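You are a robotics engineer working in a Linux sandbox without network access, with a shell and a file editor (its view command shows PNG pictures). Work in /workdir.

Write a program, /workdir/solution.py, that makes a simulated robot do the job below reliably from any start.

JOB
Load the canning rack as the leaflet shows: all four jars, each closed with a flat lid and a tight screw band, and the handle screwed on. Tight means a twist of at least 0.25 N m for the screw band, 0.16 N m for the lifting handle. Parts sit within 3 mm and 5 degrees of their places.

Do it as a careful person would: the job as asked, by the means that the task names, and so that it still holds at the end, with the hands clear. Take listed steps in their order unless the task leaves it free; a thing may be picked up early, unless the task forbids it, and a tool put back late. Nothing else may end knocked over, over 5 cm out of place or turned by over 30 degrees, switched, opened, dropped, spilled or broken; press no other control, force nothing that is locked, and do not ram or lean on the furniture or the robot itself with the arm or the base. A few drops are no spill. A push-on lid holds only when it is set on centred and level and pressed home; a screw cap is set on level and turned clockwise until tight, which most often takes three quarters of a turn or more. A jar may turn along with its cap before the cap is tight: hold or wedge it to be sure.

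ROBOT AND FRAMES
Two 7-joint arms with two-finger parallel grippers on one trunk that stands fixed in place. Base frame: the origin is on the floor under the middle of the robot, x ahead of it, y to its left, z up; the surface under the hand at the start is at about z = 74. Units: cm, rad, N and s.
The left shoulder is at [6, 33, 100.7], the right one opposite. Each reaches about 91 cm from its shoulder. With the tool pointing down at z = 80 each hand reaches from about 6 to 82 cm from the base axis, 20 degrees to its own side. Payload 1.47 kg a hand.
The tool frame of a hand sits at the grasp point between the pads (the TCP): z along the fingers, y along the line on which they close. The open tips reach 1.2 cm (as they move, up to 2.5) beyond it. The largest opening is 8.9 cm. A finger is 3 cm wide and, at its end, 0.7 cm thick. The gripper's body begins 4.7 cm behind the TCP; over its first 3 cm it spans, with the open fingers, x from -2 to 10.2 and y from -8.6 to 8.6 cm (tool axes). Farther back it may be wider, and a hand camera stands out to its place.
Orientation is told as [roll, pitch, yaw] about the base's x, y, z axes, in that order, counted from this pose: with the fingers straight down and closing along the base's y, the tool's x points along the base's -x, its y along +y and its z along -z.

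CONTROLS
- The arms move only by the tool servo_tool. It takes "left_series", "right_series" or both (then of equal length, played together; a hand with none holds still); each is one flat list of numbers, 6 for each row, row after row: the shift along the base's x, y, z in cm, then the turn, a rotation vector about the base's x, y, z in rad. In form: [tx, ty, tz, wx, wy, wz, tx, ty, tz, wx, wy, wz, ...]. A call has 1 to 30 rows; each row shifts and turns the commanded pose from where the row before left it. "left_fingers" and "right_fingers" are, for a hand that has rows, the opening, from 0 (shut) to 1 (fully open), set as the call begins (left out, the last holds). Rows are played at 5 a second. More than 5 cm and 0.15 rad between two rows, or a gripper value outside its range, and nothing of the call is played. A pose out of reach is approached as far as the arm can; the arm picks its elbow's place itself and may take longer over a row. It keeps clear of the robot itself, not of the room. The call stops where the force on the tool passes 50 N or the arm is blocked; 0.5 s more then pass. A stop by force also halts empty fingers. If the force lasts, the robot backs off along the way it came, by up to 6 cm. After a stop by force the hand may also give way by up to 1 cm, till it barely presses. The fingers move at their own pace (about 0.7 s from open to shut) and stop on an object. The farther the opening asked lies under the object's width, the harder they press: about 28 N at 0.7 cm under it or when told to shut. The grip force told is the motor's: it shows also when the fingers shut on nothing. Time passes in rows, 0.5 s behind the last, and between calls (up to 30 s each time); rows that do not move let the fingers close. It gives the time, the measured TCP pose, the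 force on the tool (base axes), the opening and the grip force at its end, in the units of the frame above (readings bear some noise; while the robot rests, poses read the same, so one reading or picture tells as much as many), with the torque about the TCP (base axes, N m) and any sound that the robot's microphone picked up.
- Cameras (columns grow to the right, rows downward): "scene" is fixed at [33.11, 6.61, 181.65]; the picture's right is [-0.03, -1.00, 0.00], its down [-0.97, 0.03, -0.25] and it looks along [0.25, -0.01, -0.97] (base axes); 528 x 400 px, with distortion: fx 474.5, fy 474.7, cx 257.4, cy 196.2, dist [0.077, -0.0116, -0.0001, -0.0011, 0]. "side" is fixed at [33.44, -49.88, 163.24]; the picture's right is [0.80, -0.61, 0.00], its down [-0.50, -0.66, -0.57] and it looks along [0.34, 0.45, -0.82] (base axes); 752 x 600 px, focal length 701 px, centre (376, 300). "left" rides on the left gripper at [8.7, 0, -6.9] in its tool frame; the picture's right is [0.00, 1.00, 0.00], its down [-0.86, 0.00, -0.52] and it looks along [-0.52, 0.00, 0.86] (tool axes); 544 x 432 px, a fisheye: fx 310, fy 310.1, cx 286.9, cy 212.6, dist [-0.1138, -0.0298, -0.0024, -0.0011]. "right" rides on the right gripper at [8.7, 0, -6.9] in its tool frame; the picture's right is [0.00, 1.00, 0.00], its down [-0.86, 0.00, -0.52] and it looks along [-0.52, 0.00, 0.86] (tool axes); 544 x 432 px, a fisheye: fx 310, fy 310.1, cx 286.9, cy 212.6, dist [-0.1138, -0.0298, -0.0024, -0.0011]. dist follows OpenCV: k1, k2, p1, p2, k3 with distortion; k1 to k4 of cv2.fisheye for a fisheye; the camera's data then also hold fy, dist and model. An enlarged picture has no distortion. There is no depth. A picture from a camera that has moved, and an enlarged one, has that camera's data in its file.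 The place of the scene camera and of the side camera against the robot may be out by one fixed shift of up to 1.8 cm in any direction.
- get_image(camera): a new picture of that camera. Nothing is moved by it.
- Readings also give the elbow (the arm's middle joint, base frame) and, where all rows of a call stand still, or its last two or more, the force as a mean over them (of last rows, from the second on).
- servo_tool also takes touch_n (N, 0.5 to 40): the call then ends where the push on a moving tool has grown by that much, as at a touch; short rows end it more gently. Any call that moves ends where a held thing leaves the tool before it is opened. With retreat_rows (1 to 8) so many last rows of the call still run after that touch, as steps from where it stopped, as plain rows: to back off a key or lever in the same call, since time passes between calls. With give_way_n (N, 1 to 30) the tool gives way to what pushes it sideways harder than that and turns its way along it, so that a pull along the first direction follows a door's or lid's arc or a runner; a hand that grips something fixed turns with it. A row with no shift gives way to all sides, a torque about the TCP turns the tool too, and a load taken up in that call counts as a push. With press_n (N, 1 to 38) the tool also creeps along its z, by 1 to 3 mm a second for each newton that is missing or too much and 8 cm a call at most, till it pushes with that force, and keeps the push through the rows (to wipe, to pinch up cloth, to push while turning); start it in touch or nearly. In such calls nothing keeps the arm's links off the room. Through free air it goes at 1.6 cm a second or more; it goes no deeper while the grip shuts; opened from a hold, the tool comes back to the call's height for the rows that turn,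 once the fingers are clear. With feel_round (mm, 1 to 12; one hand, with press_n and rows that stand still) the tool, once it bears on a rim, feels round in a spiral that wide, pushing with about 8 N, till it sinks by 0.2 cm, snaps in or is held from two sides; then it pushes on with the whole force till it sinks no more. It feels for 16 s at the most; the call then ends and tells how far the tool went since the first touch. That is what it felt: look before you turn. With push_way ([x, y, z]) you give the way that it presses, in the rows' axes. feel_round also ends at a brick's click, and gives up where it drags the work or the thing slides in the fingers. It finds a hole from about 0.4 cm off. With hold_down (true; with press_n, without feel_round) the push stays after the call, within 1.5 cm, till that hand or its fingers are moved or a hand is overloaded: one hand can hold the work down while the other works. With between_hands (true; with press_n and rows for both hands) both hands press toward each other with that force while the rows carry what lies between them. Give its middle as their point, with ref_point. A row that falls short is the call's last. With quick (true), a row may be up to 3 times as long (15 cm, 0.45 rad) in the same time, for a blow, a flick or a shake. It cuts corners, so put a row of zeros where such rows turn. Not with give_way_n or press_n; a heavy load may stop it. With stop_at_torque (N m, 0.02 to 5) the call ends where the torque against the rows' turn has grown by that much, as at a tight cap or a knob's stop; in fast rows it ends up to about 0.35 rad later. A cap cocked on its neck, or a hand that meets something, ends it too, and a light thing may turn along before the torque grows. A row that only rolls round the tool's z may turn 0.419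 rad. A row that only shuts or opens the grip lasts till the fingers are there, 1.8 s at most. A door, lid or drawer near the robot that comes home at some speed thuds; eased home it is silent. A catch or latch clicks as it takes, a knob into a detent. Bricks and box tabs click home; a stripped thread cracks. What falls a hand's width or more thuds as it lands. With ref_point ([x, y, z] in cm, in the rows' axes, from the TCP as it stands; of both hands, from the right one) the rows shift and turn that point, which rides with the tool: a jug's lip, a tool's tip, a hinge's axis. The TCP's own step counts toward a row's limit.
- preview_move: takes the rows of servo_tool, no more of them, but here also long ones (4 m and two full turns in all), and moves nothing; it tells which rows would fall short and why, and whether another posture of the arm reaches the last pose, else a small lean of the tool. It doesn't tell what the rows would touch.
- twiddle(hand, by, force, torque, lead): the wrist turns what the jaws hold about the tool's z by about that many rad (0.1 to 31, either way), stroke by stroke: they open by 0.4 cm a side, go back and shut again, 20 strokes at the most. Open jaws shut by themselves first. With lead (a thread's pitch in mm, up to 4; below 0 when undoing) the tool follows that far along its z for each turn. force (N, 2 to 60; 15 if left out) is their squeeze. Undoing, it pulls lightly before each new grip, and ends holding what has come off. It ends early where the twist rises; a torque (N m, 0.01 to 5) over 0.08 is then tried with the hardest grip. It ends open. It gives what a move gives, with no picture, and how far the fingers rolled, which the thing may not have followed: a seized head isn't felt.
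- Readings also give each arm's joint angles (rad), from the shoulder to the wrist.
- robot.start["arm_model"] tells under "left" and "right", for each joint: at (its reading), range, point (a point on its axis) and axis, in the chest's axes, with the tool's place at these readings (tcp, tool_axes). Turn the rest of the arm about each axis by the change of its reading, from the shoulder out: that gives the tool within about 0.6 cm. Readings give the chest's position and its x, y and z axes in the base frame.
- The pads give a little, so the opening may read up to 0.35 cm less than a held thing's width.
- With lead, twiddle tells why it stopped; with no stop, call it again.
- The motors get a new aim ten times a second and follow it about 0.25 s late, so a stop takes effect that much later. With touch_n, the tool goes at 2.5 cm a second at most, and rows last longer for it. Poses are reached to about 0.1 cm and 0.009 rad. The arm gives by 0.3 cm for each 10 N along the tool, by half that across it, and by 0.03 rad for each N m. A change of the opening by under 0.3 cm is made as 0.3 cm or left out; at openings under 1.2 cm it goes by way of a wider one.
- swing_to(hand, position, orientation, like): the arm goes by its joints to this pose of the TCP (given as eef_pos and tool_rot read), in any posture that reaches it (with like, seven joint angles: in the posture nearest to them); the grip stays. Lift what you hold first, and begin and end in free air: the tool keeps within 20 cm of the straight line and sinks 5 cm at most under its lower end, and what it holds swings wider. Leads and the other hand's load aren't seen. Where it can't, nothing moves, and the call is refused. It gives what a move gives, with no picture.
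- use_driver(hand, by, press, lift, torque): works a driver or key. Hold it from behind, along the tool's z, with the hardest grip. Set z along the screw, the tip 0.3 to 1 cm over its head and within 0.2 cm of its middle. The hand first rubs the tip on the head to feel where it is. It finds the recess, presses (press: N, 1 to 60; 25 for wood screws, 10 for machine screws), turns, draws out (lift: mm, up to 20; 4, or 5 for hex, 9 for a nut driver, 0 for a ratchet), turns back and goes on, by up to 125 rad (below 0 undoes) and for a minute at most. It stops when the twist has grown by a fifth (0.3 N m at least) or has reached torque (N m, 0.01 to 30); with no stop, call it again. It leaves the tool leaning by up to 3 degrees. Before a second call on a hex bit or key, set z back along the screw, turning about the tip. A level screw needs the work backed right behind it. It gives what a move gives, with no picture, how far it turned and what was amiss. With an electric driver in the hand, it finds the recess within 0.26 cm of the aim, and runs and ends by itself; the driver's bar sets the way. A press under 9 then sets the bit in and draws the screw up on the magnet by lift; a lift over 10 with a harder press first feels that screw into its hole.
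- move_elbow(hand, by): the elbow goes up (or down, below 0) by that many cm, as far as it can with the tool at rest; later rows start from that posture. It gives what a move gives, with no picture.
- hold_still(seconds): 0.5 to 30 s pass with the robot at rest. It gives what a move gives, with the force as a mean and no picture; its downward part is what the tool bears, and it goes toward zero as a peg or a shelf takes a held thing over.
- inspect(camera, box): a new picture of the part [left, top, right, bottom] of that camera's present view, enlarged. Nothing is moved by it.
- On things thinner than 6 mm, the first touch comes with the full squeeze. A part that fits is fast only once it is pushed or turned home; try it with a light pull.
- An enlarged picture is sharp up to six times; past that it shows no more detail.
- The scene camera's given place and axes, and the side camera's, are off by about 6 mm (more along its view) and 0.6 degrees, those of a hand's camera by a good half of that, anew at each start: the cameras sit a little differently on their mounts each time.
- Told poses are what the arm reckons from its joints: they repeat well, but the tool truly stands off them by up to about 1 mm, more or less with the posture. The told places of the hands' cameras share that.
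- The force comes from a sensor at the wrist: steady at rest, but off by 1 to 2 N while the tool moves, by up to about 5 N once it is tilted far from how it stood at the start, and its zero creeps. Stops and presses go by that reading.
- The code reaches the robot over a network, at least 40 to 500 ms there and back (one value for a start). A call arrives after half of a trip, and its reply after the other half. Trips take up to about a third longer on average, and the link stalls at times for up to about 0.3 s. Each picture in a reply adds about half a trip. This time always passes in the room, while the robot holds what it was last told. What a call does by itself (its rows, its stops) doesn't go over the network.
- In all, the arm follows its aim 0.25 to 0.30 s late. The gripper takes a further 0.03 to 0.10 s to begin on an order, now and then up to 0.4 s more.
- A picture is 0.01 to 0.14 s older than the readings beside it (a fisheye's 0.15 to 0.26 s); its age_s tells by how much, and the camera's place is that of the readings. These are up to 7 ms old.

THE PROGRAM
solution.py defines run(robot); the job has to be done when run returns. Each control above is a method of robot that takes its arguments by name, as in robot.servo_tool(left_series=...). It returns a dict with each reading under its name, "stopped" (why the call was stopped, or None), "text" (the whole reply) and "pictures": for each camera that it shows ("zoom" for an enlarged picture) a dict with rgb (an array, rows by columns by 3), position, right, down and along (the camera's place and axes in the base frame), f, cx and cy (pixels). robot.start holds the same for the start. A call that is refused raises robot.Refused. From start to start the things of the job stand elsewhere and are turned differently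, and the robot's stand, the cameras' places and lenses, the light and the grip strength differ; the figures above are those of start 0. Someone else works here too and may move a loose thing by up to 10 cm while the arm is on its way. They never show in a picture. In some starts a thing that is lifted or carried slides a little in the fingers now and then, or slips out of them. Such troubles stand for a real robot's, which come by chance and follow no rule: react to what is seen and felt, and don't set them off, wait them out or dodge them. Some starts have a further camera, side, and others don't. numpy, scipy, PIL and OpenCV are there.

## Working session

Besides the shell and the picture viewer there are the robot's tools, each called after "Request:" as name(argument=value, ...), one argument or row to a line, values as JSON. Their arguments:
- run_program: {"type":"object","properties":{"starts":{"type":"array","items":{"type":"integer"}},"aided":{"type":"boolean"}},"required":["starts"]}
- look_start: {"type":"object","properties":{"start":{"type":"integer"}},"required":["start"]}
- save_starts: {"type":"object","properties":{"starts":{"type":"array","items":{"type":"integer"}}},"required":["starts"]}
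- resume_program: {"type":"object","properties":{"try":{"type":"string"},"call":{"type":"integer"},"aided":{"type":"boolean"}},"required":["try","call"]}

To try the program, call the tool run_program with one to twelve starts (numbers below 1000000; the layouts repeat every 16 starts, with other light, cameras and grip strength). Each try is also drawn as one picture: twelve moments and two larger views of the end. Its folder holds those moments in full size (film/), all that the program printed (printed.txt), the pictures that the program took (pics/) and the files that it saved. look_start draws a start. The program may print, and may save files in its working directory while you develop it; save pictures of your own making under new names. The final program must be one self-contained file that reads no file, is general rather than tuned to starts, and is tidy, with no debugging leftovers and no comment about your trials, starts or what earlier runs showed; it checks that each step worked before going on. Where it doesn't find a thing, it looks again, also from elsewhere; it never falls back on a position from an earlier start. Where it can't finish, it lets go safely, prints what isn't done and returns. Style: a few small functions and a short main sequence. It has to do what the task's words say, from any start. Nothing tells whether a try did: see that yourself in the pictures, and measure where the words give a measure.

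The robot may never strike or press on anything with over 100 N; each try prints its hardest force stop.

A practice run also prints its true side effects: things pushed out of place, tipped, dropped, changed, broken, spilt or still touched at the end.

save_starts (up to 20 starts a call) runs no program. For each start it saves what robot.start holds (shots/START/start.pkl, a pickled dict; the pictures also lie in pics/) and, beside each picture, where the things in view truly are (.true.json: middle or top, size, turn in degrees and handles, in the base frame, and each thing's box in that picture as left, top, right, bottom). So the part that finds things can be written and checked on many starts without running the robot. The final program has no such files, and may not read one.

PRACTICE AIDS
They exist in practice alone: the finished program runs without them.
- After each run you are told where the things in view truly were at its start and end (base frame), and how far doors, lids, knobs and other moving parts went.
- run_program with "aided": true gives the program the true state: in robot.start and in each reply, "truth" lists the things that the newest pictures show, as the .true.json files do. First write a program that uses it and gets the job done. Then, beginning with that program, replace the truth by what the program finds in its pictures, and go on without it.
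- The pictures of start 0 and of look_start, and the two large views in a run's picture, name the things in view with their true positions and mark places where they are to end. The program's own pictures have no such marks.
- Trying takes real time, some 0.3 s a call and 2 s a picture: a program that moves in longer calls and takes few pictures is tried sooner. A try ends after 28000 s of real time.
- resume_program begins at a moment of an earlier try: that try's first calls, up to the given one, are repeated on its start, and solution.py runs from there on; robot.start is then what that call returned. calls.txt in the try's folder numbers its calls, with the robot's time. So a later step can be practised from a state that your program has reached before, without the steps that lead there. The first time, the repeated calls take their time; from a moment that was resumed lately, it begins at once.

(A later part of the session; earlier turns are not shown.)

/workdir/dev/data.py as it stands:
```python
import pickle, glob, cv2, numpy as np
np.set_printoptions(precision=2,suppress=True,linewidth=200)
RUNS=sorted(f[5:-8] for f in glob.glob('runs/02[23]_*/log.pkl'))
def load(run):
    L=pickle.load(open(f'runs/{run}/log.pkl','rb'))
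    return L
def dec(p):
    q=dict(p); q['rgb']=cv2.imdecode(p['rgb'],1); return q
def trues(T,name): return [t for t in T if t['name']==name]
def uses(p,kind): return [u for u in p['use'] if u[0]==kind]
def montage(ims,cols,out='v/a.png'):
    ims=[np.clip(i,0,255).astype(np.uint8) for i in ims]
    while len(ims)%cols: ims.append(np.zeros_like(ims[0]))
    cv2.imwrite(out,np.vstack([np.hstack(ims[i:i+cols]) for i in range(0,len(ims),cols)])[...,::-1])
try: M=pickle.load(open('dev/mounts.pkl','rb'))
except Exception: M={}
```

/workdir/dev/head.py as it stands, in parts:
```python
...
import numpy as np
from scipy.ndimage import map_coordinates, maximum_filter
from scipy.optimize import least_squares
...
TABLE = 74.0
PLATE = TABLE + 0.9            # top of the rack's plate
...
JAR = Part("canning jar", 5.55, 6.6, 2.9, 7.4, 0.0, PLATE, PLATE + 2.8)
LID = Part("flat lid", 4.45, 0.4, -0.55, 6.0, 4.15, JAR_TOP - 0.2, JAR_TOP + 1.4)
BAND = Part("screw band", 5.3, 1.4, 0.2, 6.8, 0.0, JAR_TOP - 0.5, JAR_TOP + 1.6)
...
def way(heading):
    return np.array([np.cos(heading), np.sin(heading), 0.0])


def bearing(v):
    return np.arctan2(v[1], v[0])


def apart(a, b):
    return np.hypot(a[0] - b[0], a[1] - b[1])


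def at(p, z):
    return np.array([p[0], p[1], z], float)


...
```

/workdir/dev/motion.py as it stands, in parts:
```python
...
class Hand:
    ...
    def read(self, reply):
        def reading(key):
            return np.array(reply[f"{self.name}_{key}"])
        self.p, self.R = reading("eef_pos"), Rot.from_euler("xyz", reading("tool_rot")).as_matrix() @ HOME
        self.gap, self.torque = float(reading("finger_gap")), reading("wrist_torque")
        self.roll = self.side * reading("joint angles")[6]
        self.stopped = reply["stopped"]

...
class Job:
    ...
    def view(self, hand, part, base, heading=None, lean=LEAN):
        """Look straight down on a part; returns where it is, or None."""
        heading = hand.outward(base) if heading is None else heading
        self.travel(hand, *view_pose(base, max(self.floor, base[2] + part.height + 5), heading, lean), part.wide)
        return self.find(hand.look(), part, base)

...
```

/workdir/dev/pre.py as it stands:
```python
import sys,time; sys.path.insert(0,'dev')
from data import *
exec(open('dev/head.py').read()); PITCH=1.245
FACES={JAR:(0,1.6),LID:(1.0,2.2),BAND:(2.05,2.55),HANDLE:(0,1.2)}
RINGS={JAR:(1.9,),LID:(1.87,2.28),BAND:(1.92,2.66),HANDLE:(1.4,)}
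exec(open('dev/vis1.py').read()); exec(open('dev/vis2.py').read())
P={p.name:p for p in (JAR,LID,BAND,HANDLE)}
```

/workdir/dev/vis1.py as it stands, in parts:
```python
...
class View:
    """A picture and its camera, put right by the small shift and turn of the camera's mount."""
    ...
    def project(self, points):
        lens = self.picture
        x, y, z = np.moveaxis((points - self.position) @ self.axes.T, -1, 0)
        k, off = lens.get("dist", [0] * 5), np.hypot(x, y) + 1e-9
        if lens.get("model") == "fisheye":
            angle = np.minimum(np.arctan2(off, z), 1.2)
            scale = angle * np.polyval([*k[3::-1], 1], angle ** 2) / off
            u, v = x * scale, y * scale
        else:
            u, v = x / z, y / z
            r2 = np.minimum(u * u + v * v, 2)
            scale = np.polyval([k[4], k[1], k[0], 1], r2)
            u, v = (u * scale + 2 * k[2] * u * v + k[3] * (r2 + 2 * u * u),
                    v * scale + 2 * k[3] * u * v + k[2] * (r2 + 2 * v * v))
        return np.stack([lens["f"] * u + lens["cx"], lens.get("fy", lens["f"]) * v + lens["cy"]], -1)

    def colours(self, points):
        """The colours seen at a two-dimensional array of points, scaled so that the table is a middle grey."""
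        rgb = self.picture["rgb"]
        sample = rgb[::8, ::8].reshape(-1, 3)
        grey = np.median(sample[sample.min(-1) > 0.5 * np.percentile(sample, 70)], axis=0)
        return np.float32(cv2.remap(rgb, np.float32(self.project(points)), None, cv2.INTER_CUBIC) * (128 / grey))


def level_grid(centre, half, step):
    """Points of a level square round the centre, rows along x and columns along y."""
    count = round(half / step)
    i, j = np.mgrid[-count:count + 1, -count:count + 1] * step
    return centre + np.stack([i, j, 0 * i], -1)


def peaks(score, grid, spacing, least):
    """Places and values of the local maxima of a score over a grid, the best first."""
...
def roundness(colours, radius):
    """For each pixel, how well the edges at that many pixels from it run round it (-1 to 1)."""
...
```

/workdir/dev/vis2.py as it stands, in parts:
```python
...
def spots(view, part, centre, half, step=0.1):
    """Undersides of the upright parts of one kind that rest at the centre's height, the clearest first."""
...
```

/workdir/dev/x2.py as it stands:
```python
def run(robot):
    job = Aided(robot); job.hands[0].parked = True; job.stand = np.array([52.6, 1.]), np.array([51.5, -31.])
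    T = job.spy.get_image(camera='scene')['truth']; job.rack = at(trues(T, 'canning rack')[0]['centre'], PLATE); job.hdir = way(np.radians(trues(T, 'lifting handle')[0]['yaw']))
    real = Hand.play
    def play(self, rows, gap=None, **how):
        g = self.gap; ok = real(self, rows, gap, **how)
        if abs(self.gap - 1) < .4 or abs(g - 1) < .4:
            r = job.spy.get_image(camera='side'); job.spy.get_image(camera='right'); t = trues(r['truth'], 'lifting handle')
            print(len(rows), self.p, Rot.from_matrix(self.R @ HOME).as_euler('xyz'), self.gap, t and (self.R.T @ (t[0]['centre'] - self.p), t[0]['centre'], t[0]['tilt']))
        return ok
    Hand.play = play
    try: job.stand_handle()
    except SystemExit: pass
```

View /workdir/v/a.png

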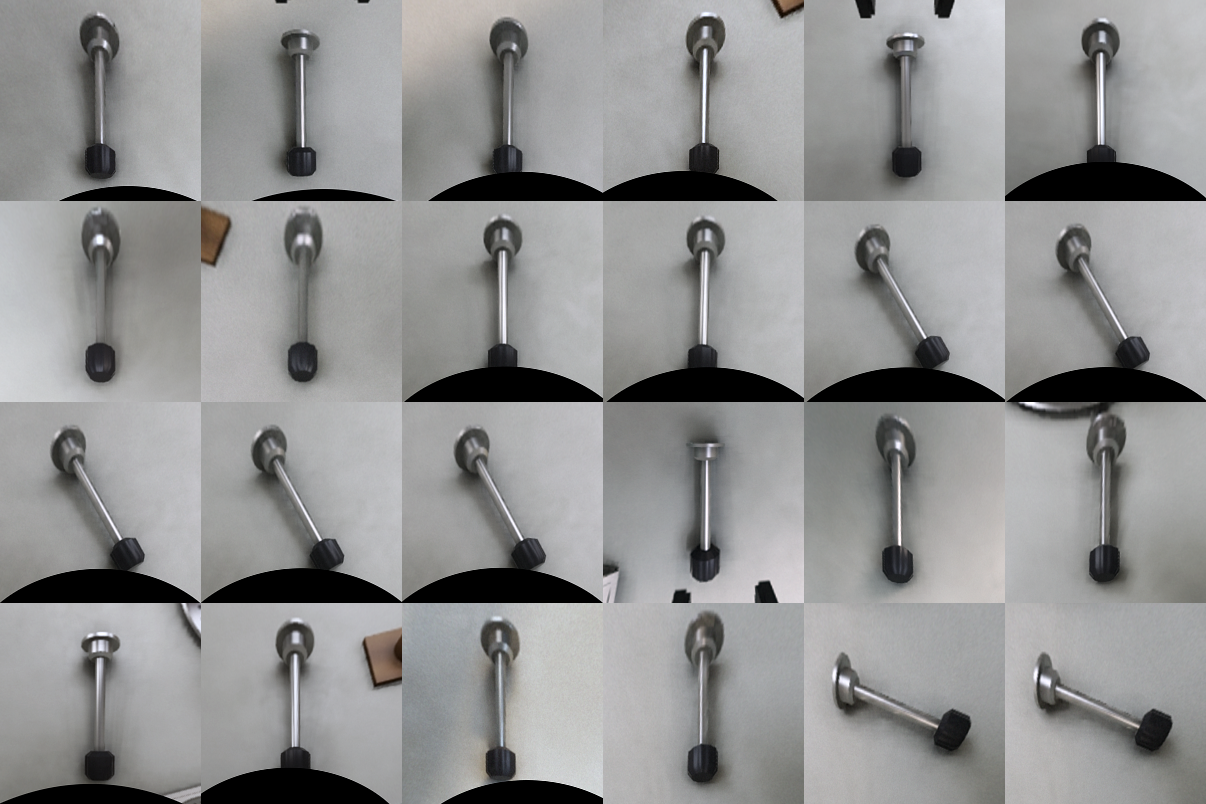

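```bash
cd /workdir; python3 - <<'E'
s=open('dev/vis1.py').read()
s=s.replace("""        return np.float32(cv2.remap(rgb, np.float32(self.project(points)), None, cv2.INTER_CUBIC) * (128 / grey))""",
"""        seen = cv2.remap(rgb, np.float32(self.project(points)), None, cv2.INTER_CUBIC, borderValue=grey.tolist())
        return np.float32(seen * (128 / grey))""")
open('dev/vis1.py','w').write(s)
E
cat > dev/vis3.py <<'E'


def ring_mean(image, inner, outer, step):
    """For each pixel, the mean of the image between two distances from it."""
    distance = np.linalg.norm(level_grid(np.zeros(3), outer, step), axis=-1)
    ring = np.float32((distance >= inner) & (distance <= outer))
    return cv2.filter2D(np.float32(image), -1, ring / ring.sum(), borderType=cv2.BORDER_CONSTANT)


def lying_handle(view, centre, half):
    """Find a dark knob with a straight rod on it; returns the knob's middle and the foot's end, or None."""
    grid = level_grid(at(centre, TABLE + 1.6), half, 0.15)
    dark = np.clip((75 - view.colours(grid).max(-1)) / 30, 0, 1)
    blobs = ring_mean(dark, 0, 1.7, 0.15) - 2 * ring_mean(dark, 2.5, 3.2, 0.15)
    headings = np.arange(0, 2 * np.pi, 0.02)
    strip = np.linspace(2.6, 8.4, 20)[:, None] + 1j * np.linspace(-1.2, 1.2, 25)
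    fan = np.exp(1j * headings)[:, None, None] * strip
    found = []
    for knob, value in zip(*peaks(cv2.GaussianBlur(blobs, (0, 0), 1.5), grid, 21, 0.3)):
        colours = view.colours(knob + np.stack([fan.real, fan.imag, 0 * fan.real], -1).reshape(len(headings), -1, 3))
        edges = abs(np.median(np.gradient(np.log(colours.mean(-1) + 10).reshape(fan.shape), 0.1, axis=2), axis=1))
        rod = np.sqrt(edges[:, 5:12].mean(1) * edges[:, 13:20].mean(1)) - 0.5 * edges[:, [0, 1, 2, -3, -2, -1]].mean(1)
        rod = np.convolve(np.tile(rod, 3), np.hanning(9) / 4, "same")[len(rod):-len(rod)]
        found.append((rod.max(), value, knob, knob + 11.8 * way(headings[rod.argmax()])))
    return sorted(found, key=lambda f: -f[0])
E
cat >> dev/pre.py <<'E'
exec(open('dev/vis3.py').read())
E
cat > /tmp/t.py <<'E'
exec(open('dev/pre.py').read())
H,SC=pickle.load(open('/tmp/H.pkl','rb'))
def rep(tag,F,t):
    if t is None: print(tag,'no truth',[(round(f[0],2),round(f[1],2)) for f in F]); return
    c=np.array(t['centre']); out=[]
    for f in F[:3]:
        d=(f[2]-f[3])/11.8; e=f[2]-5.15*d-c
        out.append(f"[{f[0]:.2f} {f[1]:.2f} al {e@d:.1f} lat {np.cross(d,e)[2]:.1f} ang {(np.degrees(bearing(d))-t['yaw']+180)%360-180:.0f}]")
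    print(tag,t['tilt'],*out)
t0=time.time()
for q in H:
    v=View(dec(q['pic']),q['mount']); rep(q['run'][4:],lying_handle(v,q['ends'][0],16),q['t'])
print(time.time()-t0);t0=time.time()
for q in SC:
    if q['i']>0 and q['run'] not in('023_start19','023_start28','023_start24','022_start1'): continue
    v=View(dec(q['pic'])); t=trues(q['pic']['truth'],'lifting handle')
    rep(q['run'][4:]+f" {q['i']}",lying_handle(v,np.array([60,0,0.]),62),t[0] if t else None)
print(time.time()-t0)
E
python3 /tmp/t.py
```

```text
start1 92 [0.68 0.82 al 0.2 lat -0.2 ang -0] [0.67 0.45 al 2.1 lat 0.2 ang -180] [0.54 0.56 al -12.0 lat 19.0 ang -57]
start10 92 [0.87 0.76 al 0.0 lat -0.3 ang -1] [0.55 0.58 al -19.0 lat 3.9 ang -10] [0.53 0.33 al 0.7 lat 0.4 ang -176]
start10 91 [0.65 0.68 al -0.2 lat -0.3 ang -88] [0.60 0.45 al 1.8 lat 0.3 ang 93] [0.17 0.36 al -22.8 lat -7.3 ang 123]
start4 92 [1.41 0.82 al -0.1 lat 0.2 ang -1] [1.28 0.38 al 2.4 lat -0.2 ang 180] [0.21 0.67 al -22.0 lat 8.0 ang 151]
start6 92 [0.48 0.53 al -16.2 lat 2.8 ang -7] [0.45 0.31 al 0.0 lat 0.7 ang 179] [0.41 0.85 al 0.3 lat -0.1 ang 1]
start6 91 [1.23 0.51 al -0.7 lat 0.1 ang 88] [1.19 0.38 al 1.8 lat -0.1 ang -92] [0.11 0.46 al -28.2 lat -7.0 ang -65]
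start16 92 [1.13 0.48 al -9.6 lat 20.6 ang -60] [1.08 0.41 al -14.2 lat 21.5 ang -59] [0.74 0.71 al -6.0 lat -19.9 ang 56]
start18 92 [1.31 0.43 al -9.4 lat -20.9 ang 61] [1.26 0.39 al -8.1 lat 20.5 ang -61] [0.94 0.45 al 10.4 lat 17.7 ang -100]
start19 92 [1.11 0.35 al 2.2 lat 0.0 ang -180] [1.03 0.65 al -0.5 lat -0.1 ang 0] [0.37 0.62 al -10.0 lat 17.1 ang -54]
start19 92 [1.07 0.32 al 2.1 lat 0.1 ang 90] [0.99 0.66 al -0.3 lat -0.1 ang -89] [0.54 0.32 al 18.4 lat -4.9 ang -117]
start19 91 [0.70 0.83 al -0.1 lat 0.1 ang 89] [0.67 0.31 al 18.3 lat -5.4 ang 32] [0.53 0.60 al -10.3 lat 17.0 ang 5]
start19 92 [0.70 0.81 al -0.0 lat 0.0 ang 89] [0.22 0.58 al -9.6 lat 17.1 ang 8] [0.20 0.34 al 0.3 lat -0.1 ang -77]
start19 92 [0.66 0.82 al -0.0 lat 0.1 ang 88] [0.47 0.54 al -9.8 lat 17.1 ang 6] [0.35 0.35 al -10.4 lat -17.0 ang 114]
start19 92 [0.71 0.80 al -0.1 lat -0.0 ang 89] [0.34 0.33 al -10.1 lat -17.1 ang 114] [0.31 0.57 al -9.6 lat 17.1 ang 9]
start19 91 [0.70 0.82 al -0.1 lat 0.1 ang 88] [0.44 0.52 al -9.9 lat 17.0 ang 7] [0.38 0.34 al -10.1 lat -17.0 ang 114]
start21 92 [1.02 0.69 al -0.1 lat 0.0 ang -0] [0.29 0.32 al -18.1 lat 0.7 ang 122]
start21 91 [0.84 0.84 al 0.3 lat -0.1 ang 86]
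start24 92 [0.80 0.79 al 0.3 lat 0.1 ang -0] [0.13 0.50 al -15.2 lat -13.3 ang 24] [0.12 0.40 al -9.0 lat -14.0 ang 29]
start25 92 [1.16 0.53 al -10.6 lat 21.0 ang -53] [0.52 0.90 al 0.4 lat -0.1 ang -1] [0.30 0.63 al -21.7 lat 1.2 ang -34]
start25 91 [0.92 0.61 al -0.3 lat -0.0 ang 87] [0.90 0.34 al 2.0 lat 0.2 ang -93] [0.37 0.70 al -10.1 lat -16.5 ang 142]
start27 92 [1.12 0.61 al -12.8 lat 18.3 ang -59] [0.62 0.79 al 0.1 lat -0.2 ang -0] [0.61 0.42 al 2.1 lat 0.2 ang -177]
start28 92 [0.69 0.55 al -12.3 lat 21.4 ang -50] [0.59 0.81 al 0.1 lat 0.1 ang 0] [0.57 0.33 al 2.3 lat -0.2 ang 179]
start28 91 [0.83 0.56 al -12.7 lat 21.3 ang 150] [0.82 0.85 al 0.0 lat 0.2 ang -96] [0.25 0.34 al 0.2 lat 0.9 ang 92]
start28 91 [0.80 0.56 al -12.7 lat 21.3 ang 150] [0.79 0.85 al 0.0 lat 0.2 ang -96] [0.27 0.36 al 0.2 lat 0.0 ang 99]
start28 91 [0.79 0.86 al 0.1 lat 0.1 ang -95] [0.74 0.55 al -12.7 lat 21.3 ang 150] [0.23 0.35 al 0.2 lat 0.0 ang 101]
start28 91 [0.83 0.56 al -12.7 lat 21.3 ang 150] [0.80 0.86 al 0.1 lat 0.1 ang -96] [0.22 0.51 al -24.2 lat -0.9 ang 53]
start28 91 [0.84 0.85 al 0.1 lat 0.2 ang -96] [0.73 0.55 al -12.7 lat 21.3 ang 150] [0.20 0.33 al 0.1 lat 0.2 ang 100]
start28 91 [0.83 0.85 al 0.1 lat 0.2 ang -96] [0.73 0.56 al -12.7 lat 21.4 ang 150] [0.23 0.35 al 0.2 lat 0.1 ang 100]
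start29 92 [0.70 0.47 al 2.3 lat -0.1 ang 179] [0.65 0.84 al 0.0 lat -0.1 ang 1] [0.22 0.46 al -23.3 lat 8.2 ang 150]
start30 92 [0.93 0.71 al -6.5 lat 21.0 ang -55] [0.41 0.33 al -4.7 lat -21.4 ang 51] [0.34 0.82 al -0.1 lat -0.2 ang 0]
start31 92 [0.96 0.90 al 0.2 lat -0.0 ang -0] [0.93 0.45 al 2.2 lat -0.1 ang -179] [0.17 0.60 al -12.0 lat 12.9 ang -47]
2.9877517223358154
start1 0 92 [1.36 0.73 al -0.4 lat -0.7 ang -0] [1.31 0.42 al 0.9 lat 0.6 ang -178] [0.70 0.38 al -68.0 lat 50.4 ang -142]
start1 70 92 [1.28 0.44 al 0.8 lat 0.7 ang -178] [1.28 0.84 al -0.5 lat -0.6 ang -0] [0.65 0.38 al -68.0 lat 50.4 ang -142]
start1 87 0 [0.67 0.38 al -31.3 lat 39.1 ang 62] [0.56 0.41 al 54.2 lat 31.4 ang 65] [0.40 0.42 al -27.7 lat -40.6 ang -127]
start10 0 92 [0.60 0.78 al 1.2 lat 1.3 ang -2] [0.46 0.37 al 24.1 lat 40.6 ang -145] [0.35 0.47 al 35.5 lat 0.5 ang -19]
start4 0 92 [0.22 0.36 al 52.2 lat 1.4 ang 76] [0.16 0.83 al -1.9 lat -1.3 ang 2] [0.04 0.46 al -27.0 lat 2.8 ang 127]
start6 0 92 [0.53 0.45 al -64.8 lat 34.3 ang -77] [0.44 0.43 al 6.7 lat -28.6 ang 93] [0.25 0.35 al 55.4 lat 17.2 ang 109]
start16 0 92 [0.26 0.41 al 42.8 lat 14.6 ang -128] [0.21 0.35 al 44.7 lat -4.5 ang -51] [0.19 0.87 al -0.9 lat 1.1 ang -0]
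start18 0 92 [0.82 0.59 al 0.1 lat 1.2 ang -1] [0.61 0.40 al 23.0 lat 64.9 ang 74] [0.43 0.34 al -8.5 lat -67.9 ang -116]
start19 0 92 [0.48 0.46 al 10.7 lat -52.9 ang 82] [0.46 0.50 al 22.4 lat 51.5 ang -87] [0.29 0.87 al 2.3 lat -1.0 ang 3]
start19 73 92 [0.47 0.46 al 10.7 lat -52.9 ang 82] [0.46 0.48 al 21.3 lat 52.0 ang -88] [0.30 0.87 al 2.3 lat -1.0 ang 3]
start19 75 92 [0.47 0.50 al 25.3 lat 57.4 ang -176] [0.46 0.46 al 7.7 lat -58.9 ang -6] [0.32 0.86 al 2.3 lat -0.8 ang -88]
start19 77 91 [0.73 0.80 al 1.6 lat -1.5 ang 90] [0.45 0.46 al 5.3 lat -60.1 ang 142] [0.45 0.49 al 29.0 lat 57.5 ang -27]
start19 79 92 [0.73 0.80 al 1.6 lat -1.5 ang 90] [0.47 0.49 al 28.7 lat 57.3 ang -27] [0.46 0.47 al 5.6 lat -59.9 ang 142]
start19 81 92 [0.70 0.81 al 1.6 lat -1.5 ang 90] [0.46 0.46 al 5.6 lat -59.9 ang 142] [0.46 0.50 al 28.7 lat 57.3 ang -27]
start19 83 92 [0.73 0.81 al 1.7 lat -1.5 ang 90] [0.48 0.46 al 5.6 lat -59.8 ang 143] [0.48 0.49 al 27.5 lat 57.9 ang -27]
start19 85 91 [0.75 0.81 al 1.7 lat -1.5 ang 90] [0.49 0.46 al 5.8 lat -59.6 ang 143] [0.46 0.50 al 28.5 lat 57.0 ang -26]
start21 0 92 [0.80 0.39 al -0.6 lat -1.3 ang 179] [0.77 0.85 al 1.2 lat 1.2 ang -1] [0.54 0.37 al -58.4 lat 31.4 ang 171]
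start23 0 92 [0.85 0.81 al 1.1 lat -0.5 ang 1] [0.52 0.39 al 11.4 lat 57.4 ang -126] [0.29 0.40 al 28.3 lat -55.0 ang 44]
start24 0 92 [0.75 0.79 al -0.4 lat 1.3 ang 2] [0.53 0.54 al -10.2 lat -46.0 ang -172] [0.34 0.41 al 33.2 lat -0.3 ang 136]
start24 72 92 [0.75 0.79 al -0.4 lat 1.3 ang 2] [0.53 0.54 al -10.2 lat -46.1 ang -172] [0.35 0.41 al 33.2 lat -0.3 ang 136]
start24 76 92 [0.52 0.54 al -8.8 lat -49.6 ang 37] [0.37 0.85 al 1.1 lat 1.2 ang -93] [0.35 0.41 al 36.9 lat -0.6 ang -16]
start24 78 92 [0.56 0.54 al -8.8 lat -49.6 ang 37] [0.38 0.85 al 1.1 lat 1.2 ang -93] [0.33 0.40 al 36.9 lat -0.6 ang -16]
start24 80 92 [0.49 0.53 al -7.8 lat -49.7 ang 35] [0.37 0.85 al 1.1 lat 1.2 ang -93] [0.34 0.41 al 36.9 lat -1.4 ang -15]
start24 82 92 [0.52 0.53 al -7.8 lat -49.7 ang 35] [0.38 0.85 al 1.1 lat 1.2 ang -93] [0.34 0.41 al 36.9 lat -0.6 ang -16]
start24 84 92 [0.51 0.53 al -7.8 lat -49.7 ang 35] [0.37 0.85 al 1.1 lat 1.2 ang -93] [0.33 0.41 al 36.9 lat -0.6 ang -16]
start24 86 92 [0.49 0.54 al -7.8 lat -49.7 ang 35] [0.37 0.85 al 1.1 lat 1.2 ang -93] [0.35 0.41 al 36.8 lat -1.4 ang -15]
start25 0 92 [0.87 0.35 al -50.1 lat 36.6 ang -71] [0.78 0.40 al 32.8 lat 30.5 ang -70] [0.68 0.38 al 1.2 lat 43.0 ang 166]
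start27 0 92 [0.65 0.75 al -0.3 lat 1.1 ang -0] [0.32 0.42 al -51.4 lat 73.3 ang -139] [0.29 0.42 al 61.0 lat 1.8 ang -29]
start28 0 92 [0.96 0.83 al -0.3 lat -0.4 ang 0] [0.67 0.44 al -2.8 lat -47.5 ang -162] [0.26 0.38 al 37.9 lat 7.0 ang 145]
start28 71 92 [0.95 0.83 al -0.3 lat -0.4 ang 0] [0.66 0.44 al -2.8 lat -47.5 ang -162] [0.28 0.38 al 38.0 lat 6.2 ang 146]
start28 73 91 [0.67 0.44 al -6.8 lat -46.9 ang 41] [0.42 0.82 al -0.4 lat 0.2 ang -91] [0.27 0.39 al 35.8 lat 4.1 ang -13]
start28 75 91 [0.67 0.45 al -5.8 lat -47.0 ang 39] [0.41 0.82 al -0.4 lat 0.2 ang -91] [0.28 0.38 al 35.7 lat 4.9 ang -14]
start28 77 91 [0.68 0.44 al -6.8 lat -46.8 ang 41] [0.34 0.84 al -0.3 lat 0.2 ang -91] [0.26 0.38 al 35.7 lat 3.4 ang -12]
start28 79 91 [0.66 0.44 al -6.9 lat -46.9 ang 41] [0.33 0.84 al -0.3 lat 0.1 ang -90] [0.28 0.38 al 35.5 lat 4.9 ang -14]
start28 81 91 [0.66 0.44 al -6.8 lat -46.7 ang 41] [0.33 0.85 al -0.3 lat 0.1 ang -90] [0.26 0.38 al 35.5 lat 4.3 ang -13]
start28 83 91 [0.67 0.44 al -5.8 lat -46.7 ang 39] [0.28 0.38 al 35.5 lat 4.2 ang -13] [0.25 0.85 al -0.3 lat 0.1 ang -89]
start29 0 92 [0.83 0.69 al -0.0 lat 0.3 ang 0] [0.68 0.30 al -17.7 lat -30.8 ang -21] [0.60 0.33 al 14.1 lat 60.8 ang -9]
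start30 0 92 [0.34 0.72 al 1.0 lat 0.3 ang -3] [0.30 0.32 al -40.2 lat -14.5 ang 87] [0.27 0.37 al 40.6 lat 3.9 ang -78]
start31 0 92 [0.40 0.46 al 53.6 lat -7.3 ang 56] [0.37 0.47 al 0.6 lat -64.6 ang 105] [0.33 0.33 al 43.0 lat 58.4 ang -58]
10.293030261993408
```

```bash
cd /workdir; cat > /tmp/t.py <<'E'
exec(open('dev/pre.py').read())
H,SC=pickle.load(open('/tmp/H.pkl','rb'))
ims=[]
for q in SC:
    if q['i']==0 and q['run'][4:] in('start6','start25','start31','start4','start16','start30'):
        v=View(dec(q['pic'])); g=level_grid(np.array([60,0,75.6]),70,.2)[150:-150][::-1,::-1]
        ims.append(cv2.resize(v.colours(g)*1.3,None,fx=.9,fy=.9,interpolation=cv2.INTER_AREA))
montage(ims,2)
E
python3 /tmp/t.py
```

```text
(no output)
```

View /workdir/v/a.png

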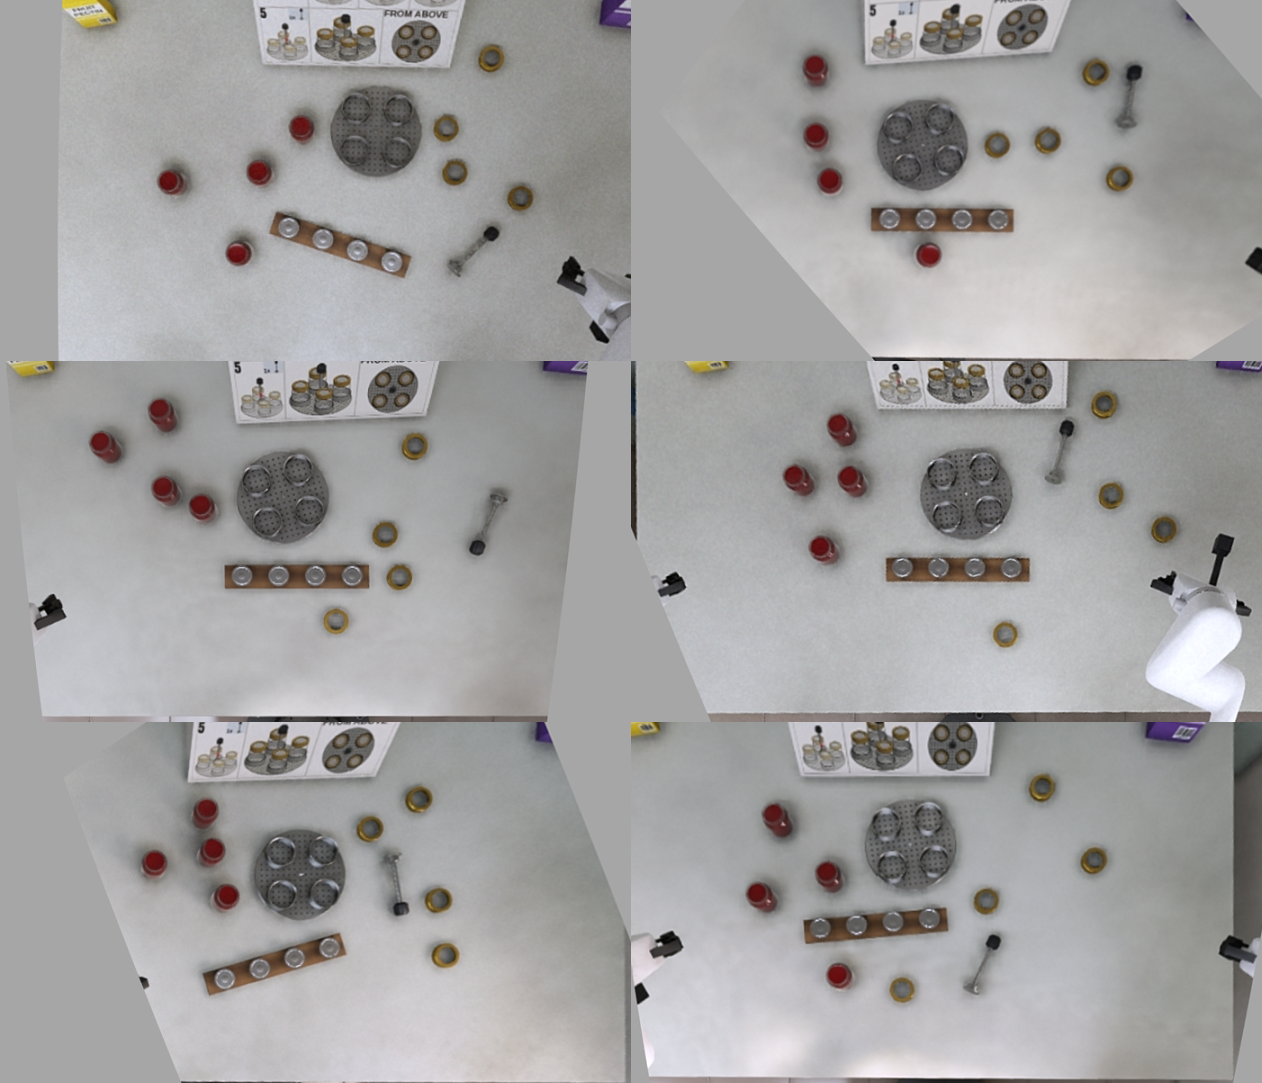

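```bash
cd /workdir; python3 - <<'E'
s=open('dev/vis1.py').read()
s=s.replace("""            angle = np.minimum(np.arctan2(off, z), 1.2)
            scale = angle * np.polyval([*k[3::-1], 1], angle ** 2) / off""","""            angle = np.arctan2(off, z)
            scale = angle * np.polyval([*k[3::-1], 1], np.minimum(angle, 1.2) ** 2) / off""")
open('dev/vis1.py','w').write(s)
s=open('dev/vis3.py').read()
i=s.index('def lying_handle')
s=s[:i]+'''def lying_handle(view, centre, half):
    """Find a dark knob with a straight rod on it; returns the knob's middle and the foot's end, or None."""
    grid = level_grid(at(centre, TABLE + 1.6), half, 0.15)
    dark = np.clip((75 - view.colours(grid).max(-1)) / 30, 0, 1)
    blobs = ring_mean(dark, 0, 1.7, 0.15) - 2 * ring_mean(dark, 2.5, 3.2, 0.15)
    headings = np.arange(0, 2 * np.pi, 0.02)
    fan = np.exp(1j * headings)[:, None, None] * (np.linspace(2.6, 8.4, 20)[:, None] + 1j * np.linspace(-1.6, 1.6, 33))
    fan = np.stack([fan.real, fan.imag, 0 * fan.real], -1)
    found = []
    for knob, value in zip(*peaks(cv2.GaussianBlur(blobs, (0, 0), 1.5), grid, 21, 0.4)):
        light = np.log(view.colours(knob + fan.reshape(len(fan), -1, 3)).mean(-1) + 10).reshape(fan.shape[:3])
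        contrast = abs(light[..., 11:22] - light[..., [0, -1]].mean(-1, keepdims=True)).mean(-1)
        rod = np.percentile(contrast - abs(light[..., 0] - light[..., -1]) / 2, 30, axis=1)
        rod = gaussian_filter1d(rod, 2, mode="wrap")
        k = rod.argmax()
        found.append((rod.max(), value, knob, knob + 11.8 * way(headings[k]), np.exp(light[k, :, 14:19].mean()) - 10))
    return sorted(found, key=lambda f: -f[1])
'''
open('dev/vis3.py','w').write(s)
s=open('dev/head.py').read().replace('import map_coordinates,','import gaussian_filter1d, map_coordinates,')
open('dev/head.py','w').write(s)
s=open('/tmp/t.py').read()
E
cat > /tmp/t.py <<'E'
exec(open('dev/pre.py').read())
H,SC=pickle.load(open('/tmp/H.pkl','rb'))
def rep(tag,F,t):
    c=np.array(t['centre']); out=[]
    for f in F[:3]:
        d=(f[2]-f[3])/11.8; e=f[2]-5.15*d-c
        if np.linalg.norm(e)<3: out.append(f"[{f[1]:.2f} {f[0]:.2f} {f[4]:.0f} al {e@d:.1f} lat {np.cross(d,e)[2]:.1f} a {(np.degrees(bearing(d))-t['yaw']+45)%90-45:.0f}]")
        else: out.append(f"({f[1]:.2f} {f[0]:.2f} {f[4]:.0f} @{f[2][0]:.0f},{f[2][1]:.0f})")
    print(tag,*out)
for q in H:
    if q['i']>78: continue
    v=View(dec(q['pic']),q['mount']); rep(q['run'][9:],lying_handle(v,q['ends'][0],16),q['t'])
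for q in SC:
    if q['i']>0 and (q['run'] not in('023_start19','023_start28','023_start24','022_start1') or q['i']>77): continue
    v=View(dec(q['pic'])); t=trues(q['pic']['truth'],'lifting handle')
    rep('S'+q['run'][9:],[f for f in lying_handle(v,np.array([60,0,0.]),62) if 24<f[2][0]<95],t[0] if t else None)
E
python3 /tmp/t.py
```

```text
1 [0.82 0.31 54 al 0.1 lat -0.8 a 7] (0.55 0.01 1 @58,-23) (0.47 0.00 103 @81,-38)
10 [0.76 0.44 53 al -0.1 lat -0.8 a 5] (0.58 0.01 55 @56,-26)
10 [0.68 0.36 53 al -0.2 lat -0.8 a 8] (0.50 0.01 95 @74,-18) (0.48 0.01 1 @45,-2)
4 [0.82 0.30 143 al -0.1 lat 0.1 a 0] (0.64 0.01 122 @43,-54)
6 [0.85 0.35 63 al 0.3 lat -0.4 a 4] (0.53 0.01 91 @70,-36)
6 (0.81 0.04 91 @64,-54) [0.51 0.32 98 al -0.7 lat -0.2 a 1] (0.43 0.01 0 @69,-25)
16 [0.86 0.16 78 al 0.1 lat 0.5 a -6] (0.66 0.01 166 @53,-20) (0.47 0.02 136 @43,-44)
18 [0.84 0.21 78 al 0.0 lat 0.3 a -2] (0.51 0.17 40 @50,-7) (0.45 0.00 146 @25,-8)
19 (0.82 0.01 1 @69,-24) [0.65 0.29 86 al -0.5 lat -0.4 a 4] (0.59 0.02 93 @71,-53)
19 (0.83 0.01 0 @64,-20) [0.66 0.28 90 al -0.3 lat -0.4 a 5] (0.59 0.02 95 @65,-49)
19 [0.83 0.21 79 al -0.1 lat -0.8 a 8] (0.82 0.01 1 @63,-18) (0.61 0.03 98 @64,-47)
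21 (0.69 0.69 26 @79,-40)
21 [0.84 0.25 72 al 0.3 lat -0.4 a -1]
24 [0.79 0.42 59 al 0.3 lat 0.6 a -6] (0.50 0.16 40 @53,-20)
25 [0.90 0.22 90 al 0.4 lat -0.4 a 2] (0.65 0.18 55 @96,-12) (0.63 0.17 42 @69,-12)
25 (0.67 0.03 110 @63,-43) [0.61 0.21 117 al -0.3 lat -0.3 a 0]
27 [0.79 0.26 71 al 0.1 lat -0.9 a 8] (0.58 0.02 1 @34,-16) (0.43 0.01 97 @57,-33)
28 [0.81 0.32 67 al 0.1 lat 0.7 a -7] (0.55 0.01 1 @75,-49) (0.42 0.02 1 @67,-49)
28 [0.85 0.17 73 al -0.0 lat -0.7 a 3] (0.56 0.02 2 @76,-47) (0.46 0.02 1 @68,-46)
28 [0.85 0.18 74 al -0.0 lat -0.9 a 6] (0.56 0.01 2 @76,-47) (0.45 0.01 1 @68,-46)
28 [0.86 0.16 75 al 0.0 lat -0.6 a 3] (0.55 0.02 1 @76,-47) (0.44 0.01 0 @68,-46)
29 [0.84 0.26 66 al 0.0 lat 0.5 a -4] (0.73 0.00 132 @41,-52) [0.47 0.27 69 al 2.3 lat -0.5 a 2]
31 [0.90 0.26 97 al 0.2 lat -0.3 a 3] (0.60 0.17 29 @56,2) [0.45 0.26 95 al 2.2 lat 0.5 a -4]
S1 [0.73 0.27 100 al -0.4 lat -0.8 a 1] (0.67 0.15 86 @43,60) (0.48 0.01 93 @79,-39)
S1 [0.84 0.27 89 al -0.5 lat -0.8 a 2] (0.47 0.13 98 @43,60) [0.44 0.29 75 al 0.8 lat 0.9 a 0]
S10 [0.78 0.30 68 al 1.3 lat 0.4 a 6] (0.50 0.03 77 @52,21) (0.47 0.02 65 @52,13)
S4 [0.83 0.24 77 al -1.8 lat -1.1 a -2] (0.46 0.07 69 @41,-57)
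S6 [0.85 0.23 68 al -1.3 lat 0.8 a -3] (0.56 0.01 54 @84,-34) (0.40 0.01 103 @60,-40)
S16 [0.87 0.17 78 al -0.9 lat 1.1 a -0]
S18 [0.59 0.21 93 al 0.1 lat 1.4 a -3] (0.45 0.10 73 @53,15) (0.41 0.05 74 @52,7)
S19 [0.87 0.16 81 al 2.3 lat -0.7 a 0] (0.71 0.00 103 @45,57) (0.56 0.01 98 @93,-36)
S19 [0.87 0.17 79 al 2.3 lat -0.7 a 0] (0.73 0.00 81 @45,58)
S19 [0.86 0.16 88 al 2.3 lat -0.5 a 0] (0.73 0.00 85 @45,58)
S19 [0.80 0.18 119 al 1.6 lat -1.6 a 1] (0.73 0.00 76 @45,58)
S21 [0.85 0.20 90 al 1.2 lat 1.1 a -0] (0.75 0.03 83 @46,-60)
S23 [0.81 0.22 78 al 1.0 lat -0.8 a 5] (0.47 0.00 110 @92,-36)
S24 [0.79 0.36 67 al -0.6 lat 1.8 a -5] (0.48 0.01 118 @46,-54) (0.43 0.00 107 @89,-41)
S24 [0.79 0.35 66 al -0.6 lat 1.8 a -5] (0.48 0.00 58 @46,-55)
S24 [0.85 0.15 81 al 1.1 lat 1.2 a -3] (0.70 0.01 49 @43,-54)
S25 (0.88 0.00 135 @50,60) [0.87 0.20 79 al 1.6 lat -0.5 a 3] (0.67 0.03 129 @50,-48)
S27 (0.75 0.01 112 @72,-49) [0.75 0.26 73 al -0.2 lat 0.6 a 5] (0.61 0.00 115 @79,-37)
S28 [0.83 0.30 68 al -0.2 lat 0.1 a -6] (0.59 0.05 65 @43,60) (0.44 0.00 104 @56,-44)
S28 [0.83 0.30 68 al -0.3 lat 0.1 a -6] (0.67 0.03 68 @43,61) (0.45 0.04 117 @44,-60)
S28 [0.82 0.19 74 al -0.4 lat 0.3 a -2] (0.67 0.03 68 @43,61) (0.66 0.01 94 @42,-60)
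S28 [0.82 0.18 75 al -0.4 lat 0.3 a -2] (0.67 0.04 68 @43,61) (0.65 0.01 109 @42,-60)
S28 [0.84 0.17 76 al -0.3 lat 0.3 a -2] (0.67 0.04 68 @43,61) (0.65 0.01 109 @42,-60)
S29 (0.72 0.01 90 @62,-50) (0.70 0.01 107 @88,-36) [0.69 0.30 72 al -0.1 lat 0.8 a -5]
S30 [0.72 0.13 90 al 1.1 lat -0.2 a 1] (0.58 0.00 97 @83,-24) (0.46 0.02 97 @77,-13)
S31 [0.81 0.22 85 al 0.1 lat 0.1 a 1] (0.77 0.07 84 @51,61) (0.53 0.00 113 @86,-22)
```

```bash
cd /workdir; python3 - <<'E'
s=open('dev/vis3.py').read()
i=s.index('def lying_handle')
s=s[:i]+'''def lying_handles(view, centre, half):
    """Dark knobs with a straight, bright rod on them, the clearest first: each knob's middle and the foot's end."""
    grid = level_grid(at(centre, TABLE + 1.6), half, 0.15)
    dark = np.clip((75 - view.colours(grid).max(-1)) / 30, 0, 1)
    blobs = ring_mean(dark, 0, 1.7, 0.15) - 2 * ring_mean(dark, 2.5, 3.2, 0.15)
    headings = np.arange(0, 2 * np.pi, 0.02)
    fan = np.exp(1j * headings)[:, None, None] * (np.linspace(2.6, 8.4, 20)[:, None] + 1j * np.linspace(-1.6, 1.6, 33))
    strips = np.stack([fan.real, fan.imag, 0 * fan.real], -1).reshape(len(fan), -1, 3)
    found = []
    for knob in peaks(cv2.GaussianBlur(blobs, (0, 0), 1.5), grid, 21, 0.48)[0]:
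        light = np.log(view.colours(knob + strips).mean(-1) + 10).reshape(fan.shape)
        middle, left, right = light[..., 11:22], light[..., :1], light[..., -1:]
        contrast = (abs(middle - (left + right) / 2) - abs(left - right) / 2).mean(-1) * (middle.mean(-1) > 3.8)
        rod = np.percentile(contrast, 30, axis=1)
        edges = abs(np.median(np.gradient(light, axis=2), axis=1))
        sharp = gaussian_filter1d(np.sqrt(edges[:, 9:16].mean(1) * edges[:, 17:24].mean(1)), 2, mode="wrap")
        if rod.max() > 0.1:
            near = np.cos(headings - headings[rod.argmax()]) > 0.98
            found.append((knob, knob + 11.8 * way(headings[np.argmax(sharp * near)])))
    return found
'''
open('dev/vis3.py','w').write(s)
E
cat > /tmp/t.py <<'E'
exec(open('dev/pre.py').read())
H,SC=pickle.load(open('/tmp/H.pkl','rb'))
def rep(tag,F,t):
    c=np.array(t['centre']); out=[]
    for f in F[:3]:
        d=(f[0]-f[1])/11.8; e=f[0]-5.15*d-c
        if np.linalg.norm(e)<3: out.append(f"[{e@d:.1f} {np.cross(d,e)[2]:.1f} a {(np.degrees(bearing(d))-t['yaw']+45)%90-45:.0f}]")
        else: out.append(f"(@{f[0][0]:.0f},{f[0][1]:.0f})")
    print(tag,*out,end=' | ')
for q in H:
    if q['i']>78: continue
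    v=View(dec(q['pic']),q['mount']); rep(q['run'][9:],lying_handles(v,q['ends'][0],16),q['t'])
print()
for q in SC:
    v=View(dec(q['pic'])); t=trues(q['pic']['truth'],'lifting handle')
    rep('S'+q['run'][9:],[f for f in lying_handles(v,np.array([60,0,0.]),62) if 24<f[0][0]<95],t[0] if t else None)
E
python3 /tmp/t.py
```

```text
1 [0.2 -0.2 a -0] | 10 [0.0 -0.3 a -1] | 10 [-0.2 -0.4 a 3] | 4 [-0.1 0.2 a -1] | 6 [0.3 -0.1 a 1] | 6 [-0.7 0.1 a -2] | 16 [0.1 0.0 a -0] | 18 [0.0 0.2 a -1] (@50,-7) | 19 [-0.5 -0.1 a 0] | 19 [-0.3 -0.1 a 1] | 19 [-0.1 0.1 a -1] | 21 [-0.1 0.0 a -0] | 21 [0.3 -0.1 a -4] | 24 [0.3 0.1 a -0] | 25 [0.4 -0.1 a -1] (@96,-12) | 25 [-0.3 -0.0 a -3] | 27 [0.1 -0.3 a 1] | 28 [0.1 0.1 a 0] | 28 [0.0 0.2 a -6] | 28 [0.0 0.1 a -5] | 28 [0.1 0.1 a -5] | 29 [0.0 0.0 a 0] | 31 [0.2 -0.0 a -0] | 
S1 [-0.4 -0.7 a -0] (@43,60) | S1 [-0.5 -0.7 a 1] | S1 | S10 [1.2 1.1 a -1] | S10 [1.2 1.1 a -1] | S10 | S4 [-1.9 -1.3 a 2] | S4 [-1.9 -1.2 a 0] | S4 | S6 [-1.3 1.0 a -5] | S6 [-1.4 1.0 a -6] | S6 | S16 [-0.9 1.1 a -0] | S16 [-1.0 1.2 a -1] | S16 [-1.0 1.2 a -1] | S16 | S18 [0.1 1.2 a -1] | S18 [0.1 1.2 a -1] | S18 [0.1 1.2 a -1] | S18 | S19 [2.3 -1.0 a 3] | S19 [2.3 -1.0 a 3] | S19 [2.3 -0.8 a 2] | S19 [1.6 -1.5 a 0] | S19 [1.6 -1.5 a 0] | S19 [1.6 -1.5 a 0] | S19 [1.7 -1.5 a -0] | S19 [1.7 -1.5 a -0] | S21 [1.2 1.2 a -1] | S21 [1.2 1.2 a -1] | S21 | S23 [1.1 -0.5 a 1] | S24 [-0.4 1.3 a 1] | S24 [-0.4 1.3 a 1] | S24 [1.2 1.1 a -2] | S24 [1.1 1.1 a -2] | S24 [1.2 1.1 a -2] | S24 [1.1 1.1 a -2] | S24 [1.2 1.1 a -2] | S24 [1.2 1.1 a -2] | S25 [1.6 -0.1 a 0] (@59,-61) | S25 [1.6 -0.1 a 0] (@59,-61) | S25 (@59,-61) | S27 [-0.3 1.1 a -0] | S27 [-0.3 1.1 a -0] | S27 | S28 [-0.3 -0.4 a 0] | S28 [-0.3 -0.4 a 0] | S28 [-0.4 0.2 a -1] | S28 [-0.4 0.2 a -1] | S28 [-0.3 0.2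 a -1] | S28 [-0.3 0.1 a -0] | S28 [-0.3 0.1 a -0] | S28 [-0.3 0.2 a -0] | S29 [-0.0 0.3 a 0] | S29 [-0.0 0.3 a 0] | S29 | S30 [1.1 0.2 a -2] | S30 [1.0 0.2 a -2] | S30 [1.0 0.3 a -3] | S30 | S31 [0.1 0.3 a -1] | S31 [0.1 0.3 a -1] | S31 | 
```

```bash
cd /workdir; cat > /tmp/t2.py <<'E'
exec(open('dev/pre.py').read())
def ev(v,T,step,half=62,centre=(60,0)):
    out=[]
    rk=at(trues(T,'canning rack')[0]['centre'],PLATE)
    g=level_grid(at(centre,PLATE),half,0.25); pl,va=peaks(roundness(v.colours(g),10.15/.25),g,41,0)
    out.append(f"rack {apart(pl[0],rk):.1f} {va[0]:.2f}/{va[1]:.2f}@{pl[1][0]:.0f}")
    for part,z in ((JAR,74),(LID,76),(BAND,74)):
        pl,va=spots(v,part,at(centre,z),half,step)
        tr=[t['centre'] for t in trues(T,part.name)]
        ok=np.array([min([apart(p,t) for t in tr]+[99])<3.3 for p in pl]); keep=np.array([apart(p,rk)>11.5 and 25<p[0]<93 for p in pl])
        f=np.nonzero(~ok&keep)[0]
        out.append(f"{part.name[-3:]} {va[ok][:4]} f {va[f[0]]:.2f}@{pl[f[0]][0]:.0f},{pl[f[0]][1]:.0f}")
    return ' '.join(out)
t0=time.time()
for run in RUNS:
    p=load(run)[0]; print(run[9:],ev(View(dec(p)),p['truth'],.15))
print(time.time()-t0)
E
python3 /tmp/t2.py
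```

```text
1 rack 0.7 0.84/0.36@112 jar [0.96 0.96 0.95 0.93] f -0.00@60,-35 lid [0.78 0.75 0.73 0.7 ] f 0.49@67,-38 and [0.84 0.84 0.83 0.78] f 0.06@61,13
10 rack 2.6 0.59/0.38@96 jar [0.95 0.95 0.9  0.89] f 0.09@67,-35 lid [0.73 0.71 0.7  0.69] f 0.55@56,-32 and [0.95 0.95 0.93 0.89] f -0.02@43,25
4 rack 2.3 0.91/0.32@96 jar [0.97 0.95 0.91 0.85] f 0.01@85,-38 lid [0.75 0.7  0.7  0.69] f 0.65@49,-39 and [0.89 0.89 0.87 0.86] f 0.02@62,13
6 rack 0.8 0.90/0.32@98 jar [0.97 0.96 0.96 0.87] f 0.06@82,-31 lid [0.74 0.74 0.72 0.69] f 0.75@84,-41 and [0.88 0.87 0.84 0.83] f 0.10@60,26
16 rack 1.0 0.85/0.30@74 jar [0.97 0.96 0.96 0.94] f 0.07@51,-18 lid [0.77 0.75 0.75 0.74] f 0.69@59,-35 and [0.92 0.92 0.92 0.87] f 0.00@68,26
18 rack 1.4 0.84/0.32@98 jar [0.98 0.97 0.96 0.92] f 0.23@86,27 lid [0.79 0.78 0.74 0.73] f 0.59@60,-15 and [0.95 0.94 0.93 0.9 ] f -0.01@57,30
19 rack 2.1 0.89/0.38@10 jar [0.96 0.96 0.95 0.83] f 0.04@91,-34 lid [0.78 0.75 0.73 0.72] f 0.68@67,-38 and [0.89 0.84 0.82 0.8 ] f 0.08@59,22
21 rack 1.1 0.89/0.35@95 jar [0.97 0.96 0.96 0.91] f 0.05@53,-25 lid [0.74 0.74 0.73 0.65] f 0.64@78,-38 and [0.92 0.91 0.88 0.84] f 0.07@39,-5
23 rack 0.9 0.78/0.36@95 jar [0.96 0.96 0.95 0.91] f 0.25@76,29 lid [0.74 0.73 0.73 0.73] f 0.59@58,-35 and [0.95 0.9  0.9  0.89] f 0.02@43,21
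24 rack 1.5 0.84/0.40@60 jar [0.98 0.95 0.95 0.95] f 0.09@44,-8 lid [0.75 0.73 0.7  0.7 ] f 0.58@68,-33 and [0.93 0.93 0.9  0.9 ] f -0.01@58,25
25 rack 1.4 0.85/0.35@99 jar [0.96 0.95 0.94 0.94] f 0.06@39,-13 lid [0.74 0.7  0.69 0.62] f 0.59@85,-27 and [0.93 0.86 0.86 0.83] f -0.04@59,28
27 rack 1.2 0.88/0.32@29 jar [0.97 0.97 0.97 0.85] f 0.04@64,-35 lid [0.78 0.77 0.74 0.72] f 0.54@60,-29 and [0.9  0.86 0.86 0.86] f 0.06@55,14
28 rack 0.4 0.87/0.33@46 jar [0.98 0.98 0.96 0.93] f 0.05@44,-1 lid [0.77 0.77 0.75 0.7 ] f 0.52@61,-34 and [0.92 0.88 0.88 0.87] f 0.03@61,19
29 rack 0.6 0.85/0.35@102 jar [0.95 0.93 0.92 0.89] f 0.36@59,24 lid [0.78 0.76 0.76 0.75] f 0.48@41,-47 and [0.92 0.89 0.88 0.87] f -0.07@61,32
30 rack 0.8 0.84/0.34@98 jar [0.97 0.97 0.95 0.95] f 0.04@48,-26 lid [0.79 0.78 0.73 0.69] f 0.51@58,-18 and [0.88 0.85 0.82 0.77] f 0.04@62,19
31 rack 0.3 0.75/0.37@95 jar [0.98 0.96 0.94 0.92] f 0.03@59,-8 lid [0.7  0.7  0.67 0.67] f 0.65@51,-11 and [0.91 0.89 0.85 0.84] f 0.04@44,24
67.2677264213562
```

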